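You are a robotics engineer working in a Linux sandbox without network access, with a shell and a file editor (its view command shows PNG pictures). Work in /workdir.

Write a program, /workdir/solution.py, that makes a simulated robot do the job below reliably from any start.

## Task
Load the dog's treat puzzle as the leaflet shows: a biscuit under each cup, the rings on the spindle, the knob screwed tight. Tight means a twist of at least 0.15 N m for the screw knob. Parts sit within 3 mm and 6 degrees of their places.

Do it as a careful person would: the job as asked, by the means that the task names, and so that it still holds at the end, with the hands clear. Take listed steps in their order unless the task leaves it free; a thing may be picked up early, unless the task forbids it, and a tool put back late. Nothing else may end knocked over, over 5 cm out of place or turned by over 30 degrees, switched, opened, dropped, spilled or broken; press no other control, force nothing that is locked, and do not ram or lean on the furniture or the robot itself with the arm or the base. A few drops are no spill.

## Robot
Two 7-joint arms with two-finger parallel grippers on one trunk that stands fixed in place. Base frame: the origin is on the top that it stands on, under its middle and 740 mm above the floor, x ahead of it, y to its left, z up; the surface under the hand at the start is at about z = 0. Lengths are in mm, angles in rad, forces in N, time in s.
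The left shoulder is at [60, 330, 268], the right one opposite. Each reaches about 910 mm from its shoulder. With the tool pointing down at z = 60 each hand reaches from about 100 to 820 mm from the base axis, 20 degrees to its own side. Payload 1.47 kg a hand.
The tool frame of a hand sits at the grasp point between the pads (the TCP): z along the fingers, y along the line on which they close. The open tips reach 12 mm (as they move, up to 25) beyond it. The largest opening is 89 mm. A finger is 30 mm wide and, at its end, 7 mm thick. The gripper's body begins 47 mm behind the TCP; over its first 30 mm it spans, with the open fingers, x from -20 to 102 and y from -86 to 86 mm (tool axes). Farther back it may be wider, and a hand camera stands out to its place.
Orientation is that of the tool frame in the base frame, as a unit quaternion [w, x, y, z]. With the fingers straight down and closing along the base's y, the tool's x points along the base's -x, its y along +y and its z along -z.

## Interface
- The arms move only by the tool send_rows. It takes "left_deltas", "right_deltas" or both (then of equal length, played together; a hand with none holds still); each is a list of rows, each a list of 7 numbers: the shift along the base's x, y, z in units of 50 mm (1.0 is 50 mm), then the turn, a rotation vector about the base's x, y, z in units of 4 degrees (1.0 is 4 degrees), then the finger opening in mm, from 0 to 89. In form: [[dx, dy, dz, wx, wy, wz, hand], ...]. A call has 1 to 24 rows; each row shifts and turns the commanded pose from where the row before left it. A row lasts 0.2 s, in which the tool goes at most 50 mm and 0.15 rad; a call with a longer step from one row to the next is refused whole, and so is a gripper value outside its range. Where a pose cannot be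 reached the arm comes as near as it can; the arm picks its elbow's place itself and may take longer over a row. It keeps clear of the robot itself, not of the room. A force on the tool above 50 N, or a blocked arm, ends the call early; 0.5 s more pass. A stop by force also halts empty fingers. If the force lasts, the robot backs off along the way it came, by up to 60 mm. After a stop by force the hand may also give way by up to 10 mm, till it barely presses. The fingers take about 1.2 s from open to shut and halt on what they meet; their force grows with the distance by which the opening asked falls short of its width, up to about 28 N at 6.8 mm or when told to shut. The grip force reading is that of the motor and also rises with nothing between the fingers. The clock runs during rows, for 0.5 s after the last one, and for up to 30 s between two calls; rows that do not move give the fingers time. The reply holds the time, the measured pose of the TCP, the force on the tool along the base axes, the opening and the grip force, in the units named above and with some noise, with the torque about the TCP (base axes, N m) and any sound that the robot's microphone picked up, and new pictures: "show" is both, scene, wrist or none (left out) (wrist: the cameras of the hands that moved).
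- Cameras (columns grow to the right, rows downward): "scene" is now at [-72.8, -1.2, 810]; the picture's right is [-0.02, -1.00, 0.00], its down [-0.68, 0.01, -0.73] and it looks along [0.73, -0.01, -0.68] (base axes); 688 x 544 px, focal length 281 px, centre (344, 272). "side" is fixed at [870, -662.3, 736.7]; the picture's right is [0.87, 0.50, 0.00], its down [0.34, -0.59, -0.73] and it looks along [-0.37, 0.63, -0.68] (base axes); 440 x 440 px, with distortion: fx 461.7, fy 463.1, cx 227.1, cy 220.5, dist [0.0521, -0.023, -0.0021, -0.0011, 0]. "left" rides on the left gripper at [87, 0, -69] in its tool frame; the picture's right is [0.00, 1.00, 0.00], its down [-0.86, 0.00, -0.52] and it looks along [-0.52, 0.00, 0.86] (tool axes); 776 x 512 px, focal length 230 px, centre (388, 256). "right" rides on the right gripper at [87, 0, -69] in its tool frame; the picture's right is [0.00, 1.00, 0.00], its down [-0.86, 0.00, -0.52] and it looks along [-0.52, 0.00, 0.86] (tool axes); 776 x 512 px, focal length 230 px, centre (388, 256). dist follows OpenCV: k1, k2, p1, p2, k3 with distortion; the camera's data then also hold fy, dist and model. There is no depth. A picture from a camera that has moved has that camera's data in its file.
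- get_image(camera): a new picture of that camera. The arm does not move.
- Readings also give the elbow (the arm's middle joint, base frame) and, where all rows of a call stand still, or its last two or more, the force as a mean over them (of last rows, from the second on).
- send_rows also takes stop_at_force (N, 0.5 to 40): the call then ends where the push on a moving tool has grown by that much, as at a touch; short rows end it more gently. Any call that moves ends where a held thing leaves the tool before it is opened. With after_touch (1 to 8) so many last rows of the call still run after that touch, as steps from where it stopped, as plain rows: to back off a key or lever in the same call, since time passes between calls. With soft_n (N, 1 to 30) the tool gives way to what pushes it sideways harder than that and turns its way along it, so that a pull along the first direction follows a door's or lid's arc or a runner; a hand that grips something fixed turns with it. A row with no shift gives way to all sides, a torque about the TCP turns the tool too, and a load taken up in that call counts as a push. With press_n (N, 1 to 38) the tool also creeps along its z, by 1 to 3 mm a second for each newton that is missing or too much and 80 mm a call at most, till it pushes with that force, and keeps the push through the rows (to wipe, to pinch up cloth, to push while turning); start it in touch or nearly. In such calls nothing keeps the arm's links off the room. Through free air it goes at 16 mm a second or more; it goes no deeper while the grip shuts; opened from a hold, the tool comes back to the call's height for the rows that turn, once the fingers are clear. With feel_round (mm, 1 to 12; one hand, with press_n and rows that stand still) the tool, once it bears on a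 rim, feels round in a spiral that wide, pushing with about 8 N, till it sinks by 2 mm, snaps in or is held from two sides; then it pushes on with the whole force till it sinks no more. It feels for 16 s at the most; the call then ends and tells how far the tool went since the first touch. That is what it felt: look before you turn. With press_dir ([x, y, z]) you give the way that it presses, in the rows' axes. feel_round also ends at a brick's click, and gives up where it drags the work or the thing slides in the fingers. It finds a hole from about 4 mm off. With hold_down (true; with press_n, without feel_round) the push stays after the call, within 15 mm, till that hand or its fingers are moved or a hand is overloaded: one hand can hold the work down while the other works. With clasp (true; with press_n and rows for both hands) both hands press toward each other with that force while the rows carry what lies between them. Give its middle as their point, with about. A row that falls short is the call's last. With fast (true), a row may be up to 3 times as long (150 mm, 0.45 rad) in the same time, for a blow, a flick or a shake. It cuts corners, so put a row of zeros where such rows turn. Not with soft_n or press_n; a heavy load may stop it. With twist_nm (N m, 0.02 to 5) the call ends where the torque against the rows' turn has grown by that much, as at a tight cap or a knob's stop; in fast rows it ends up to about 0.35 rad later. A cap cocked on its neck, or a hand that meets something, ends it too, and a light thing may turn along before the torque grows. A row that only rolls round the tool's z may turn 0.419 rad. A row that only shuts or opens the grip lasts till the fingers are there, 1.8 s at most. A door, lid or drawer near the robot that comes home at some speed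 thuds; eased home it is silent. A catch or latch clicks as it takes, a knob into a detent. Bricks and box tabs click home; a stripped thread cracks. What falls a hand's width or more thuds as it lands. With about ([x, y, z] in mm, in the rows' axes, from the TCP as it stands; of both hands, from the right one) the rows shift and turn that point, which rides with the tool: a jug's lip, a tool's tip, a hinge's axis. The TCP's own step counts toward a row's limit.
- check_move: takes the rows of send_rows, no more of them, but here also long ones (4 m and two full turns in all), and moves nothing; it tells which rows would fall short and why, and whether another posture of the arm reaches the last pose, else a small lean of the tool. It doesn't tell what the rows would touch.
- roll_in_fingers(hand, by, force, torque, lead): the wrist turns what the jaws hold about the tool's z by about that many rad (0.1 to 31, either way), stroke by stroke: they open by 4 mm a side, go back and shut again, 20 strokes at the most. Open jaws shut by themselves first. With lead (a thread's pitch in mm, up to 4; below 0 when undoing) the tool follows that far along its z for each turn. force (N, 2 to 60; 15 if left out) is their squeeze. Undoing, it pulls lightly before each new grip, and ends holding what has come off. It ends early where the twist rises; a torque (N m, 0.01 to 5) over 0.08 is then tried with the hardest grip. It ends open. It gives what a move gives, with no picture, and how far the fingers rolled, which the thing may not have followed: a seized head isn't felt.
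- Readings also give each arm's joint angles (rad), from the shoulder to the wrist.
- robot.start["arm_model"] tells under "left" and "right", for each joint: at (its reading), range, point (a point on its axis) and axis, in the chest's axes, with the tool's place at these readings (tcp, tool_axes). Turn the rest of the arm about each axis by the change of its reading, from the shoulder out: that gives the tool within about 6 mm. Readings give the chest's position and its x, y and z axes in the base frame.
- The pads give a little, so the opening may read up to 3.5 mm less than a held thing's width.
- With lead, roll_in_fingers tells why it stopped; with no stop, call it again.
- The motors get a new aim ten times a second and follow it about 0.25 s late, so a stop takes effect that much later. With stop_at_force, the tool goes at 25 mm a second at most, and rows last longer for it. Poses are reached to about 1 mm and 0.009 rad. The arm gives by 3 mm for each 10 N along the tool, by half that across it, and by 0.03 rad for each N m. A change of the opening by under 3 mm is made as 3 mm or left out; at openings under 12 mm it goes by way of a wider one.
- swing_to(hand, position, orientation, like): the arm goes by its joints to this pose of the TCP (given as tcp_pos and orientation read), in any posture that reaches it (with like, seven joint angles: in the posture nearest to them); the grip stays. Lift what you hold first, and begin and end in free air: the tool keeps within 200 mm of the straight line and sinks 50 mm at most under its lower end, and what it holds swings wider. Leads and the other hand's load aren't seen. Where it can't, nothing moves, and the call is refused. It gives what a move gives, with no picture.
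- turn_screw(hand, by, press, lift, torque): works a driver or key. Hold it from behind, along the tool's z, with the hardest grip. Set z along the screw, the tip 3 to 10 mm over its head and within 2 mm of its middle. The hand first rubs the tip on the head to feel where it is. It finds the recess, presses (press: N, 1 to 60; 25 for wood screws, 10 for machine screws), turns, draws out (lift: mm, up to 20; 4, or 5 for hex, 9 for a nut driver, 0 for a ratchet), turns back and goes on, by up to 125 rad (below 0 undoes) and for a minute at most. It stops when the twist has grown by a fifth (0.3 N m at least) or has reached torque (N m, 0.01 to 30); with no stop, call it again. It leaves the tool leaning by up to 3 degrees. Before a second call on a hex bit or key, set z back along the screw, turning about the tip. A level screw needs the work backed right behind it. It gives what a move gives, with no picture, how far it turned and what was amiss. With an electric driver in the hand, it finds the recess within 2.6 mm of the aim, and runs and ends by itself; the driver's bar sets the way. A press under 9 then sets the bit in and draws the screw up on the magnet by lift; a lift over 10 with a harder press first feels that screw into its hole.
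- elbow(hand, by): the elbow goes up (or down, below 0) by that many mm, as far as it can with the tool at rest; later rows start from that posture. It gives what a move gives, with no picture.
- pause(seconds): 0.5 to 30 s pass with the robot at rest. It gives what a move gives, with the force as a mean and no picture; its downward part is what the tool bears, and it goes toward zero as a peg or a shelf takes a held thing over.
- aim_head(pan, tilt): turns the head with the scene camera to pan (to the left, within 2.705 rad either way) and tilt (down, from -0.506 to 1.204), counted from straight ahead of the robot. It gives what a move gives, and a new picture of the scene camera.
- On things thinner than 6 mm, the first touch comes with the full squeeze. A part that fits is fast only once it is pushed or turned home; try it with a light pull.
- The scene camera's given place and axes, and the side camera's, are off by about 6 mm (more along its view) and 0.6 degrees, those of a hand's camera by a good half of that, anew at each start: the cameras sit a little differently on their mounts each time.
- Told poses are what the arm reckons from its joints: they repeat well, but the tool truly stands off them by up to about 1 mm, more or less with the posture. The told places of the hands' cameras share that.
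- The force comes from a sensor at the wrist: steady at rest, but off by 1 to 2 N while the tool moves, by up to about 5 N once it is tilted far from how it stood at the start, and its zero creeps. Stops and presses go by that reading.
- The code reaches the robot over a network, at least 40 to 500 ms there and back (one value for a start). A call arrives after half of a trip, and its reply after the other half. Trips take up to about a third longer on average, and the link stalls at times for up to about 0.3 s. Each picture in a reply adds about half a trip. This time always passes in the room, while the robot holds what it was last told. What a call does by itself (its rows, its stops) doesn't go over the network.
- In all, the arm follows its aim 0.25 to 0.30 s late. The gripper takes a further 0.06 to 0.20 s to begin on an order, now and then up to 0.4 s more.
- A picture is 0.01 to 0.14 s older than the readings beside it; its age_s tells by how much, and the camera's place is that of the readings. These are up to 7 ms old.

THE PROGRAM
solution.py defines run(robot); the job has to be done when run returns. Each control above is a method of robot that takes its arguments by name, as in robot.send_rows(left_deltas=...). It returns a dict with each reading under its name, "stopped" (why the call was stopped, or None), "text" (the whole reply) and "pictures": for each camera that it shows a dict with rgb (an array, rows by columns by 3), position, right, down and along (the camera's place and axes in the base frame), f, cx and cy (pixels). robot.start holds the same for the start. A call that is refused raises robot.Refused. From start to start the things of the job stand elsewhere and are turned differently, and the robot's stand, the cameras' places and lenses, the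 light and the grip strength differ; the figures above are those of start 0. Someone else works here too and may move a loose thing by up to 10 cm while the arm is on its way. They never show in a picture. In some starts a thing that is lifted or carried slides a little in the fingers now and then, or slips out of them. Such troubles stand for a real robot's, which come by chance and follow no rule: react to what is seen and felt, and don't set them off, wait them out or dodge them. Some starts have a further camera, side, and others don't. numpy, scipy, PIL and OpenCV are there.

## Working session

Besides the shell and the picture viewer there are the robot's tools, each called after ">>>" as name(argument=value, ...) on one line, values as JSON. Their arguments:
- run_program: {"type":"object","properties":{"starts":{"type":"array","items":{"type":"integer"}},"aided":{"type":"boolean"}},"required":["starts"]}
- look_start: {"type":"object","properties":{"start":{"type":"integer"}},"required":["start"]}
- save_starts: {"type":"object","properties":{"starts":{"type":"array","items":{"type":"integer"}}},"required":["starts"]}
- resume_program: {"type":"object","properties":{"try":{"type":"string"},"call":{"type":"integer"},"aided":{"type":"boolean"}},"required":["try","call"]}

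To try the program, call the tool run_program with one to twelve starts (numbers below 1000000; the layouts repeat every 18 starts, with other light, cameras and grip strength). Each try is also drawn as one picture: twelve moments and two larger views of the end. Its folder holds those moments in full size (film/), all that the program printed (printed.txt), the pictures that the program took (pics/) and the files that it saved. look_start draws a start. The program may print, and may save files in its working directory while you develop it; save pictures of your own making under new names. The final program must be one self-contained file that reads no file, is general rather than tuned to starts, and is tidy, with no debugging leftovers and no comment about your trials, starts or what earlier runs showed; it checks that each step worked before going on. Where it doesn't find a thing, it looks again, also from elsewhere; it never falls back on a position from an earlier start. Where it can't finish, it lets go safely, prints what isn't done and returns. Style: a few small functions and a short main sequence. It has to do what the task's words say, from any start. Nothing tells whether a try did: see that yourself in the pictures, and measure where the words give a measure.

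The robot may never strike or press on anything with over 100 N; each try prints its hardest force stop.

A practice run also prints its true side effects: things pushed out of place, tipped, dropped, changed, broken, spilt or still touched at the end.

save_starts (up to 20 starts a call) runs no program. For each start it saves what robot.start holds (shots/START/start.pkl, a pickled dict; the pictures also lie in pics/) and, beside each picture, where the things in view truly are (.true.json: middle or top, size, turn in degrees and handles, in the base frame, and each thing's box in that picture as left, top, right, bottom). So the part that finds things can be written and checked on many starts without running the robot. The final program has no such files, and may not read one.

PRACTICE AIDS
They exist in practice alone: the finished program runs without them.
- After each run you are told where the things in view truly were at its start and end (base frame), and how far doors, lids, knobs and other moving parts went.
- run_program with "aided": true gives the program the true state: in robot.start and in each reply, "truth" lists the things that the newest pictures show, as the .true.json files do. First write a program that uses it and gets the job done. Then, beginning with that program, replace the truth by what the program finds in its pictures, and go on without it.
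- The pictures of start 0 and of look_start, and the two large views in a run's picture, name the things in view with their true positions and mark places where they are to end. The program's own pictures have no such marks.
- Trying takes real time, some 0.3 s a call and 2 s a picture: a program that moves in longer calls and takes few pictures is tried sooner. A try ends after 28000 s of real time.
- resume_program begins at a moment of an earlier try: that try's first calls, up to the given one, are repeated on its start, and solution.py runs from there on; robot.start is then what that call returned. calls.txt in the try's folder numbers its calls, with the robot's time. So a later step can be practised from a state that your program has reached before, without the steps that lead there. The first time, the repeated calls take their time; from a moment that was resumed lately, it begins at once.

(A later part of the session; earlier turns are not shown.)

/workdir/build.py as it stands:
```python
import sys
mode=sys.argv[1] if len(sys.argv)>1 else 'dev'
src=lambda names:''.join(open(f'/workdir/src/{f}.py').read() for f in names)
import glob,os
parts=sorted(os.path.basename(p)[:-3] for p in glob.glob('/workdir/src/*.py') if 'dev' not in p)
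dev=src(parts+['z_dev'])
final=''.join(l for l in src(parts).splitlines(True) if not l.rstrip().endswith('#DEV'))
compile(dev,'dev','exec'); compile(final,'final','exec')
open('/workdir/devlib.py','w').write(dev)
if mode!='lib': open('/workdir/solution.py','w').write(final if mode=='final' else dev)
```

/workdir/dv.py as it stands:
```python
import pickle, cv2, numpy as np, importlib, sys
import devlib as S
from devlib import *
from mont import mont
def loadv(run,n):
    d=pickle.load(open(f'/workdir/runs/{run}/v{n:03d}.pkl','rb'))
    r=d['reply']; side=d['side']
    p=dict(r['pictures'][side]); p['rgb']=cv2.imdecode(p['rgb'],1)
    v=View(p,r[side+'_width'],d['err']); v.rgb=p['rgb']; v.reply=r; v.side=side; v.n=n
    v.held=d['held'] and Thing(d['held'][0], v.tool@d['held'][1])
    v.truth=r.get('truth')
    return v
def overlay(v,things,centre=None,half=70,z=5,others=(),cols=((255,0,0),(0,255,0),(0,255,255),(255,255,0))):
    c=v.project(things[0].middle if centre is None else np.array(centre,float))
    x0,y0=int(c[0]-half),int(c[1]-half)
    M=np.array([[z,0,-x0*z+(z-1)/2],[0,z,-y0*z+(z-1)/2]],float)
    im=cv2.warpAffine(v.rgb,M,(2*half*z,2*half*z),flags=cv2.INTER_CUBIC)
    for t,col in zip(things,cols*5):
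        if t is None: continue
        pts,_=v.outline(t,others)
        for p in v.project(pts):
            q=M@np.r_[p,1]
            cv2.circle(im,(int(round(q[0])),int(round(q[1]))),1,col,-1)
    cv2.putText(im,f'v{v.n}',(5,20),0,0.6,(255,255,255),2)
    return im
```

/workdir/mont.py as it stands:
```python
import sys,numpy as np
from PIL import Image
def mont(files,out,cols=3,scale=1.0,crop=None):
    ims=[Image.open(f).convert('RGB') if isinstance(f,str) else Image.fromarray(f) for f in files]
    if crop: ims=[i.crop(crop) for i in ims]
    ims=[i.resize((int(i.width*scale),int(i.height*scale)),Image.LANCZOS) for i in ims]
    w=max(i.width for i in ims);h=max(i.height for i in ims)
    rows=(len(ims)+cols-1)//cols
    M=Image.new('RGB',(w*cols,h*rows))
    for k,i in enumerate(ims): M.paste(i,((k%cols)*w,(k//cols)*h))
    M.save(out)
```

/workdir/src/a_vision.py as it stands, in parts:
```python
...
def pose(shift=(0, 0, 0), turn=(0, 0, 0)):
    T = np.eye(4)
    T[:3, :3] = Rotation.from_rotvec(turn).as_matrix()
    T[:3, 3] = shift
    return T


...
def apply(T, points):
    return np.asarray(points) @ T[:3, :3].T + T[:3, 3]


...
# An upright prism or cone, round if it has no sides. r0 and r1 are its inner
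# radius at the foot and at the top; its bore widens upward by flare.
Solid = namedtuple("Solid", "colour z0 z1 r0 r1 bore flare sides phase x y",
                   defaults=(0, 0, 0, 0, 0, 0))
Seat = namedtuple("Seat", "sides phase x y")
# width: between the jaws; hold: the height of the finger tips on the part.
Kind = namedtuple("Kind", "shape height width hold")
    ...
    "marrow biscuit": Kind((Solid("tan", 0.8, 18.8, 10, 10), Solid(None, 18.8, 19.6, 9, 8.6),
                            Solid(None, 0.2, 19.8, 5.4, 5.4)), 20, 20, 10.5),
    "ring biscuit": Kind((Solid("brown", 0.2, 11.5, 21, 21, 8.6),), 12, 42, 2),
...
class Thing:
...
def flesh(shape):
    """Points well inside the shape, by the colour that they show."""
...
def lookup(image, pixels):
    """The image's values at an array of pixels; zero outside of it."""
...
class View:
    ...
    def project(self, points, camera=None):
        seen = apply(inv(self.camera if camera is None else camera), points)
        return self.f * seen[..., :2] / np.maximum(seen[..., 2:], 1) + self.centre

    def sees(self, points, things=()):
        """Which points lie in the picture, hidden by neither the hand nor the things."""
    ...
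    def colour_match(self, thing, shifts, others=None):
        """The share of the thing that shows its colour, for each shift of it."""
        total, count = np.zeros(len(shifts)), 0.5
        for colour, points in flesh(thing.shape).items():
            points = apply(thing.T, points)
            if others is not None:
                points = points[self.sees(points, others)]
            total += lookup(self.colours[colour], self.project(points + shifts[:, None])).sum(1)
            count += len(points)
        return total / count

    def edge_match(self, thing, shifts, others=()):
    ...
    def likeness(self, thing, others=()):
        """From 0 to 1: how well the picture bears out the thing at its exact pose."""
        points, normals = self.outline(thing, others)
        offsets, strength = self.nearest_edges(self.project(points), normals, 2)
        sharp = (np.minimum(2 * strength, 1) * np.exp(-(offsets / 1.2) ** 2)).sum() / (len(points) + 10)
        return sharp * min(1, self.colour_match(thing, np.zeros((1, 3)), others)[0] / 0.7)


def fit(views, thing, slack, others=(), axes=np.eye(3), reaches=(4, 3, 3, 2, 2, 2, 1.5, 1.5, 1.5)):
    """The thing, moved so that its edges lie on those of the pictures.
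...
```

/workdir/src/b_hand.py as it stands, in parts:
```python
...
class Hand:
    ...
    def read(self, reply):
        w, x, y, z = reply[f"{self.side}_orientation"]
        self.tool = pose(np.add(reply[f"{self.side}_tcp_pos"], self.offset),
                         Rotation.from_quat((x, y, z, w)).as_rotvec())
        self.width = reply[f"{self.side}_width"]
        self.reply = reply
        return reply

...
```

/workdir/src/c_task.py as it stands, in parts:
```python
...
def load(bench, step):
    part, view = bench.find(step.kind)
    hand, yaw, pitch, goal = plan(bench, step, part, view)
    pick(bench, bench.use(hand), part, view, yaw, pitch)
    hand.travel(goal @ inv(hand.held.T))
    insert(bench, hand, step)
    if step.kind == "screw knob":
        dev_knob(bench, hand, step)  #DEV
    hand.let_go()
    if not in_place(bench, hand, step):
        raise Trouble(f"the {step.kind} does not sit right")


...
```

>>> resume_program(try="007_start9", call=199, aided=true)

```text
start 9: the program ran to its end; ended at 448 s after 49 calls; force stops 0; side effects: chew ring1 is still touched; picture: runs/011_start9/film.png
truly, at the start (base frame, mm): puzzle board middle [473.0, -93.0, 46.0], turned 171.0 degrees; marrow biscuit middle [532.0, -428.0, 14.0], turned 93.0 degrees; red puzzle cup middle [426.0, 89.0, 24.0], turned 172.0 degrees; marrow biscuit middle [529.0, -378.0, 14.0], turned 93.0 degrees; yellow puzzle cup middle [467.0, 241.0, 28.0], turned 114.0 degrees; marrow biscuit middle [526.0, -329.0, 14.0], turned 93.0 degrees; green puzzle cup middle [462.0, 306.0, 28.0], turned 79.0 degrees; marrow biscuit middle [523.0, -279.0, 14.0], turned 93.0 degrees; blue puzzle cup middle [455.0, 369.0, 28.0], turned 119.0 degrees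; ring biscuit middle [458.0, -398.0, 10.0], turned 93.0 degrees; chew ring middle [456.0, 163.0, 10.0], turned 8.0 degrees; ring biscuit middle [453.0, -318.0, 10.0], turned 93.0 degrees; chew ring middle [541.0, 273.0, 10.0], turned 94.0 degrees; screw knob middle [535.0, 359.0, 18.0], turned 94.0 degrees; treat tray middle [487.0, -356.0, 7.0], turned 93.0 degrees; leaflet middle [197.0, -62.0, 133.0], turned 89.0 degrees
truly, at the end (base frame, mm): puzzle board middle [473.0, -90.0, 46.0], turned 171.0 degrees; marrow biscuit middle [368.0, -117.0, 31.0], turned -171.0 degrees; red puzzle cup middle [563.0, -147.0, 45.0], turned 133.0 degrees; marrow biscuit middle [383.0, -33.0, 31.0], turned 144.0 degrees; yellow puzzle cup middle [369.0, -116.0, 45.0], turned 81.0 degrees; marrow biscuit middle [576.0, -64.0, 31.0], turned 119.0 degrees; green puzzle cup middle [576.0, -65.0, 45.0], turned 51.0 degrees; marrow biscuit middle [563.0, -147.0, 31.0], turned 99.0 degrees; blue puzzle cup middle [381.0, -32.0, 45.0], turned 27.0 degrees; ring biscuit middle [458.0, -398.0, 10.0], turned 93.0 degrees; chew ring middle [456.0, 163.0, 10.0], turned 8.0 degrees; ring biscuit middle [473.0, -90.0, 33.0], turned 113.0 degrees; chew ring middle [476.0, -94.0, 91.0], turned 35.0 degrees; screw knob middle [535.0, 359.0, 18.0], turned 94.0 degrees; treat tray middle [487.0, -356.0, 7.0], turned 93.0 degrees; leaflet middle [197.0, -62.0, 133.0], turned 89.0 degrees
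48.5 7.2
48.5 6.9 [473.2 -94.5 121.2]
soft {'soft_n': 1.5, 'stop_at_force': 8} [0 0] moved [ 1.2 -0.4 -6.9] [0.3, 0.1, 0.0] 49.1 9.7 [-0.002, 0.928, -0.372, 0.001] stopped in row 5 (left hand): 
soft {'soft_n': 1.5, 'stop_at_force': 8} [ 0.  -1.5] moved [ -0.7  -0.6 -15.6] [0.2, -0.1, 1.5] 49.1 9.4 [-0.002, 0.928, -0.372, 0.001] stopped in row 6 (left hand): 
soft {'soft_n': 1.5, 'stop_at_force': 8} [1.5 0. ] moved [ -1.9  -2.1 -15. ] [0.1, -0.2, 1.4] 49.1 8.9 [-0.001, 0.927, -0.374, 0.001] stopped in row 5 (left hand): 
soft {'soft_n': 1.5, 'stop_at_force': 8} [0 2] moved [ -1.3  -1.  -20.8] [-3.0, -0.1, 3.0] 48.8 5.9 [0.0, 0.927, -0.376, 0.001] 
soft {'soft_n': 1.5, 'stop_at_force': 8} [-2  0] moved [ -0.2   1.  -20.7] [-0.6, 1.3, 1.6] 48.5 5.6 [-0.001, 0.927, -0.375, 0.001] 
plain {'stop_at_force': 8} [0 0] moved [ -0.9  -0.2 -18.5] [-2.5, 2.0, 3.9] 48.5 6.1 [0.0, 0.927, -0.376, 0.001] 
plain {'stop_at_force': 8} [ 0.  -1.5] moved [  0.1   0.9 -18.5] [-1.5, 2.3, 4.1] 48.5 6.0 [-0.001, 0.927, -0.376, 0.001] 
plain {'stop_at_force': 8} [1.5 0. ] moved [ -0.2  -1.3 -19.1] [-1.6, -0.7, 3.6] 48.5 5.2 [0.001, 0.927, -0.376, 0.002] 
plain {'stop_at_force': 8} [0 2] moved [  0.   -1.3 -17.7] [0.1, -2.7, 2.0] 48.5 5.1 [0.001, 0.927, -0.376, 0.003] 
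plain {'stop_at_force': 8} [-2  0] moved [  0.3   0.8 -20. ] [0.6, 1.2, 2.6] 47.9 5.4 [-0.001, 0.927, -0.375, 0.002] 
feel {'press_n': 5, 'feel_round': 3} [ 0 -2] moved [  0.1   0.3 -17.1] [0.4, 0.5, 1.1] 47.9 4.9 [-0.001, 0.927, -0.375, 0.001] stopped in row 1 (left hand): 
feel {'press_n': 5, 'feel_round': 3} [2 0] moved [ -1.   -0.6 -19. ] [-1.7, -1.8, 3.2] 47.9 5.0 [0.001, 0.927, -0.375, 0.002] 
      stopped in row 2 (left hand): it sank and bears again, or is held from two sides; the commanded pose is now the measured one ['stopped in row 2 (left hand): it sank and bears again, or is held from two sides; the commanded pose is now the measured one'] [ -0.3  -1.7 -20.7]
feel {'press_n': 5, 'feel_round': 3} [0 3] moved [ -0.3  -1.7 -20.7] [-0.1, -0.7, 1.1] 47.9 5.2 [0.0, 0.927, -0.375, 0.002] 
[('puzzle board', [473.0, -90.0, 46.0], 0), ('chew ring', [456.0, 163.0, 10.0], 0), ('chew ring', [476.0, -94.0, 91.0], 41)] [472.1 -93.4 101.1]
```

```bash
cd /workdir && cat > solution.py <<'EOF'
import numpy as np
def run(robot):
    W=0
    st={'r':robot.start}
    def pos(): return np.array(st['r']['left_tcp_pos'])
    def go(p,step=20,**k):
        d=np.array(p)-pos(); n=int(np.linalg.norm(d)/step)+1
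        st['r']=robot.send_rows(left_deltas=[[*(d/n/50),0,0,0,W]]*n,**k); return st['r']
    z0=pos()[2]
    def truth():
        r=robot.get_image(camera='left'); T={t['name']:t for t in r['truth']}
        ring=min([t for t in r['truth'] if t['name']=='chew ring'],key=lambda t:-t['centre'][2])
        return T['puzzle board']['centre'][:2],np.round(np.array(ring['centre'])-pos()),ring['tilt']
    c=np.array([473.4,-94.2])
    def trial(name,off,**k):
        nonlocal c
        go([*pos()[:2],z0]); go([*(c+off),z0]); p0=pos()
        go([*p0[:2],z0-15],1,stop_at_force=2.5); d0=np.round(pos()-p0,1)
        if pos()[2]>z0-13:
            if name=='feel':
                st['r']=r=robot.send_rows(left_deltas=[[0,0,0,0,0,0,W]]*2,**k)
            else: go([*pos()[:2],z0-15],1,**k)
        r=st['r']; print(name,off,d0,np.round(pos()-p0,1),r['left_contact_force'],r['left_width'],(r['stopped'] or '')[30:60],truth())
        if pos()[2]<z0-13: c=pos()[:2]
    for off in ((0,0),(0,-1.5),(1.5,0),(0,2),(-2,0),(3,0)):
        trial('soft',np.array(off),soft_n=1,stop_at_force=10)
    for off in ((0,-1.5),(1.5,0),(0,2),(-2,0),(0,3),(3,0)):
        trial('feel',np.array(off),press_n=4,feel_round=3)
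EOF
```

```text
(no output)
```

>>> resume_program(try="007_start9", call=206, aided=true)

```text
start 9: the program ran to its end; ended at 499 s after 58 calls; force stops 0; side effects: chew ring1 is still touched; picture: runs/012_start9/film.png
truly, at the start (base frame, mm): puzzle board middle [473.0, -93.0, 46.0], turned 171.0 degrees; marrow biscuit middle [532.0, -428.0, 14.0], turned 93.0 degrees; red puzzle cup middle [426.0, 89.0, 24.0], turned 172.0 degrees; marrow biscuit middle [529.0, -378.0, 14.0], turned 93.0 degrees; yellow puzzle cup middle [467.0, 241.0, 28.0], turned 114.0 degrees; marrow biscuit middle [526.0, -329.0, 14.0], turned 93.0 degrees; green puzzle cup middle [462.0, 306.0, 28.0], turned 79.0 degrees; marrow biscuit middle [523.0, -279.0, 14.0], turned 93.0 degrees; blue puzzle cup middle [455.0, 369.0, 28.0], turned 119.0 degrees; ring biscuit middle [458.0, -398.0, 10.0], turned 93.0 degrees; chew ring middle [456.0, 163.0, 10.0], turned 8.0 degrees; ring biscuit middle [453.0, -318.0, 10.0], turned 93.0 degrees; chew ring middle [541.0, 273.0, 10.0], turned 94.0 degrees; screw knob middle [535.0, 359.0, 18.0], turned 94.0 degrees; treat tray middle [487.0, -356.0, 7.0], turned 93.0 degrees; leaflet middle [197.0, -62.0, 133.0], turned 89.0 degrees
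truly, at the end (base frame, mm): puzzle board middle [473.0, -93.0, 46.0], turned 171.0 degrees; red puzzle cup middle [564.0, -150.0, 45.0], turned 133.0 degrees; yellow puzzle cup middle [369.0, -118.0, 45.0], turned 81.0 degrees; green puzzle cup middle [576.0, -67.0, 45.0], turned 51.0 degrees; blue puzzle cup middle [382.0, -35.0, 45.0], turned 26.0 degrees; ring biscuit middle [458.0, -398.0, 10.0], turned 93.0 degrees; chew ring middle [456.0, 163.0, 10.0], turned 8.0 degrees; ring biscuit middle [473.0, -93.0, 33.0], turned 113.0 degrees; chew ring middle [474.0, -92.0, 81.0], turned 40.0 degrees; screw knob middle [535.0, 359.0, 18.0], turned 94.0 degrees; treat tray middle [487.0, -356.0, 7.0], turned 93.0 degrees; leaflet middle [197.0, -62.0, 133.0], turned 89.0 degrees; white t-shirt middle [135.0, -544.0, 39.0], its own corners (two of the hem, then the upper outer ends) [[257.0, -552.0, 7.0], [108.0, -533.0, 6.0], [129.0, -601.0, 6.0], [173.0, -568.0, 11.0]], the middle of its top edge [177.0, -570.0, 31.0], 18% lying open; parts tray middle [504.0, 277.0, 7.0], turned 94.0 degrees; small grey basket middle [140.0, -540.0, 30.0], turned 180.0 degrees
soft [0 0] [-0.8 -0.6 -5.3] [ -1.3  -0.3 -14.4] [-0.2, -0.7, 0.1] 49.6  ([473.0, -93.0], array([  1.,   3., -18.]), 0)
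soft [ 0.  -1.5] [  0.1   0.  -14.6] [  0.1   0.  -14.6] [0.0, 0.1, 0.2] 49.6  ([473.0, -93.0], array([  1.,   2., -17.]), 0)
soft [1.5 0. ] [-0.2 -0.4 -6.4] [-0.3 -0.4 -6.4] [-0.3, 0.3, 1.0] 49.6 the force on the tool changed  ([473.0, -93.0], array([  1.,   2., -18.]), 1)
soft [0 2] [-0.6 -0.3 -7.8] [ -0.9  -0.2 -15. ] [-0.9, -0.7, 0.7] 49.6  ([473.0, -93.0], array([  1.,   3., -18.]), 1)
soft [-2  0] [-0.5 -0.4 -6.3] [-0.6 -0.2 -6.3] [-0.2, 0.5, 1.6] 49.6 the force on the tool changed  ([473.0, -93.0], array([  1.,   2., -18.]), 0)
soft [3 0] [ 0.1  0.2 -6. ] [-0.1  0.4 -6. ] [-0.4, 0.7, 1.4] 49.6 the force on the tool changed  ([473.0, -93.0], array([  1.,   2., -17.]), 0)
feel [ 0.  -1.5] [ 0.   0.1 -6.2] [ -1.5   1.  -22.4] [0.2, 0.3, 1.3] 49.6 it sank and bears again, or is ([473.0, -93.0], array([  2.,   2., -17.]), 0)
feel [1.5 0. ] [-0.2 -0.2 -4.8] [ -1.    0.9 -56.7] [-0.1, 0.0, 1.4] 49.6 it sank and bears again, or is ([473.0, -93.0], array([  2.,   2., -18.]), 0)
feel [0 2] [ -0.1   0.1 -16.4] [ -0.1   0.1 -16.4] [0.0, 0.1, 0.1] 49.6  ([473.0, -93.0], array([  1.,   3., -17.]), 0)
feel [-2  0] [ 0.5  0.3 -7.6] [  2.   -0.1 -58. ] [0.0, 0.1, 0.9] 49.6 it sank and bears again, or is ([473.0, -93.0], array([  2.,   3., -17.]), 0)
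feel [0 3] [ 0.1  0.3 -6.3] [ -1.2  -2.9 -22.4] [0.7, -0.4, 1.2] 49.6 it sank and bears again, or is ([473.0, -93.0], array([  1.,   2., -18.]), 0)
feel [3 0] [-0.1  0.  -5.9] [ -1.7   0.7 -21.8] [-0.3, -0.4, 1.3] 49.6 it sank and bears again, or is ([473.0, -93.0], array([  1.,   3., -18.]), 0)
```

```bash
cd /workdir && sed -i 's/^    if step.kind == "screw knob":$/    if step.kind == "screw knob":  #DEV/' src/c_task.py && python3 build.py lib && python3 - <<'EOF'
from dv import *
ims=[]
def rect(v,T,hx,hy,z):
    t=np.linspace(-1,1,120)
    P=np.vstack([np.c_[t*hx,t*0+s*hy,t*0+z] for s in(-1,1)]+[np.c_[t*0+s*hx,t*hy,t*0+z] for s in(-1,1)])
    return v.project(apply(T,P))
for run,n,c,yaw,hx,ctr in (('007_start9',74,(504.5,276.7),94,140,(440,150,10)),('007_start4',82,(477.5,273),87,140,(530,150,10)),('007_start4',76,(511,-355.3),90,120,(440,-440,10))):
    v=loadv(run,n); T=pose((*c,0),(0,0,radians(yaw))); z=4; half=80
    cc=v.project(np.array(ctr,float)); x0,y0=int(cc[0]-half),int(cc[1]-half)
    M=np.array([[z,0,-x0*z+(z-1)/2],[0,z,-y0*z+(z-1)/2]],float)
    im=cv2.warpAffine(v.rgb,M,(2*half*z,2*half*z),flags=cv2.INTER_CUBIC)
    for (d,zz,col) in ((0,14,(255,0,0)),(3,14,(0,255,0)),(0,0,(255,255,0)),(3,4,(0,255,255))):
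        for p in rect(v,T,hx-d,85-d,zz):
            q=M@np.r_[p,1]; cv2.circle(im,(int(round(q[0])),int(round(q[1]))),1,col,-1)
    ims.append(im)
mont(ims,'view/a.png',3)
EOF
```

```text
(no output)
```

View /workdir/view/a.png

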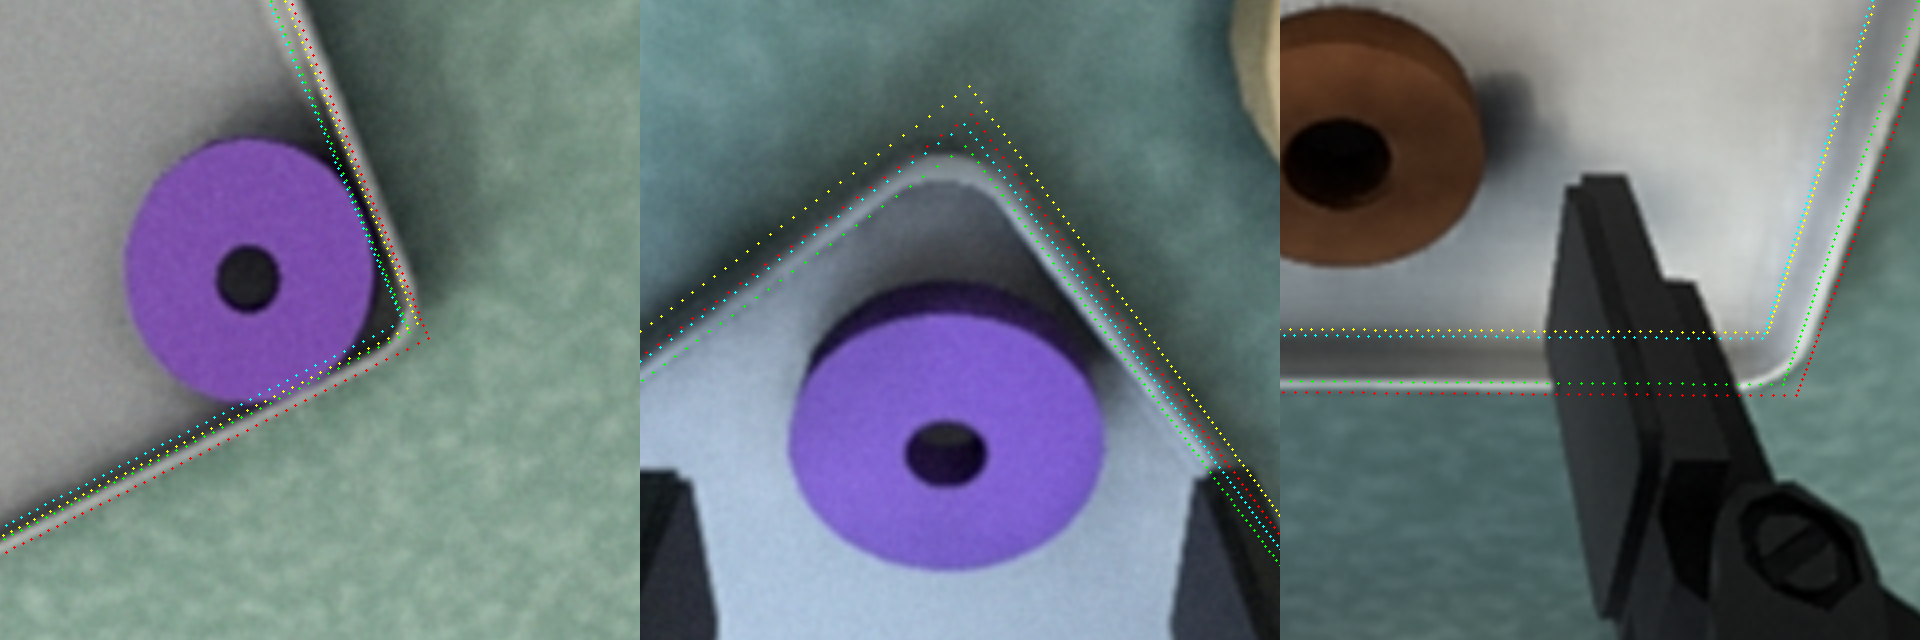

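```bash
cd /workdir && python3 - <<'EOF'
s=open('src/a_vision.py').read()
s=s.replace('''# radius at the foot and at the top; its bore widens upward by flare.
Solid = namedtuple("Solid", "colour z0 z1 r0 r1 bore flare sides phase x y",
                   defaults=(0, 0, 0, 0, 0, 0))''','''# radius at the foot and at the top; its bore widens upward by flare.
Solid = namedtuple("Solid", "colour z0 z1 r0 r1 bore flare sides phase x y",
                   defaults=(0, 0, 0, 0, 0, 0))
# The top of a tray's rim, by half its length and half its width.
Rim = namedtuple("Rim", "x y")''')
s=s.replace('''# The top of a tray's rim, by half its length and half its width.
Rim = namedtuple("Rim", "x y")
''','')
s=s.replace('''Solid(None, 0.2, 19.8, 5.4, 5.4)), 20, 20, 10.5),''','''Solid("brown", 19.6, 19.8, 5.4, 5.4)), 20, 20, 10.5),''')
s=s.replace('''        total, count = np.zeros(len(shifts)), 0.5
        for colour, points in flesh(thing.shape).items():
            points = apply(thing.T, points)
            if others is not None:
                points = points[self.sees(points, others)]
            total += lookup(self.colours[colour], self.project(points + shifts[:, None])).sum(1)
            count += len(points)
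        return total / count
''','''        shares = []
        for colour, points in flesh(thing.shape).items():
            points = apply(thing.T, points)
            if others is not None:
                points = points[self.sees(points, others)]
            if len(points):
                shares.append(lookup(self.colours[colour], self.project(points + shifts[:, None])).mean(1))
        if not shares:
            return np.zeros(len(shifts))
        return np.mean(shares, 0) if thing.kind == "board" else np.min(shares, 0)
''')
open('src/a_vision.py','w').write(s)
EOF
python3 build.py lib; cat > t_marrow.py <<'EOF'
from dv import *
import glob,re,sys
rows=[]
for d in sorted(glob.glob('runs/007_*')):
    run=d[5:]; txt=open(d+'/printed.txt').read()
    by={}
    for m in re.finditer(r'cand v(\d+) marrow biscuit \[(.*?)\] ([\d.]+)',txt): by.setdefault(int(m[1]),[]).append((np.array(m[2].split(),float),float(m[3]),'cand'))
    for m in re.finditer(r'STEP marrow[^\n]*\n(?:(?!STEP).*\n)*?  pre v(\d+) \[(.*?)\].* like ([\d.]+)',txt): by.setdefault(int(m[1]),[]).append((np.array(m[2].split(),float),float(m[3]),'pre'))
    for m in re.finditer(r'STEP marrow[^\n]*\n(?:(?!STEP).*\n)*?  check v(\d+) .* like ([\d.]+)',txt): by.setdefault(int(m[1]),[]).append((None,float(m[2]),'check'))
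    for n,c in list(by.items())[:16]:
        v=loadv(run,n); T=np.array([t['centre'] for t in v.truth if t['name']=='marrow biscuit']+[[0,0,0]])-(0,0,10)
        for p,l,k in c:
            if p is None:
                p=T[norm(T[:,:2]-v.tool[:2,3],axis=1).argmin()]; p=fit([v],Thing('marrow biscuit',pose(p)),(2,2,1,.1,.1,1)).T[:3,3]
            t=Thing('marrow biscuit',pose(p)); true=norm(T-p,axis=1).min()<4.5
            rows.append((k,true,l,v.likeness(t),run,n))
for k in ('cand','pre','check'):
    for true in (True,False):
        R=[r for r in rows if r[0]==k and r[1]==true]
        if R: print(k,true,len(R),'old',np.percentile([r[2] for r in R],[0,5,50,95,100]).round(2),'new',np.percentile([r[3] for r in R],[0,5,50,95,100]).round(2),[(r[4][4:],r[5],round(r[3],2)) for r in sorted(R,key=lambda r:r[3]*(1 if true else -1))[:5]])
EOF
python3 t_marrow.py
```

```text
cand True 114 old [0.33 0.39 0.65 0.73 0.76] new [0.15 0.25 0.69 0.76 0.78] [('start8', 48, np.float64(0.15)), ('start4', 17, np.float64(0.21)), ('start4', 11, np.float64(0.23)), ('start3', 11, np.float64(0.23)), ('start3', 19, np.float64(0.24))]
cand False 244 old [0.25 0.26 0.33 0.44 0.64] new [0.   0.   0.09 0.37 0.67] [('start8', 49, np.float64(0.67)), ('start8', 50, np.float64(0.51)), ('start6', 42, np.float64(0.43)), ('start3', 33, np.float64(0.41)), ('start3', 10, np.float64(0.41))]
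pre True 37 old [0.61 0.65 0.68 0.71 0.72] new [0.65 0.68 0.71 0.74 0.74] [('start8', 35, np.float64(0.65)), ('start8', 19, np.float64(0.68)), ('start3', 35, np.float64(0.68)), ('start8', 26, np.float64(0.68)), ('start4', 31, np.float64(0.68))]
pre False 7 old [0.   0.   0.   0.27 0.28] new [0. 0. 0. 0. 0.] [('start8', 51, np.float64(0.0)), ('start5', 12, np.float64(0.0)), ('start1', 12, np.float64(0.0)), ('start3', 18, np.float64(0.0)), ('start7', 16, np.float64(0.0))]
check True 25 old [0.52 0.55 0.61 0.64 0.65] new [0.53 0.55 0.64 0.67 0.68] [('start4', 29, np.float64(0.53)), ('start8', 17, np.float64(0.55)), ('start11', 29, np.float64(0.55)), ('start3', 16, np.float64(0.56)), ('start3', 24, np.float64(0.56))]
```

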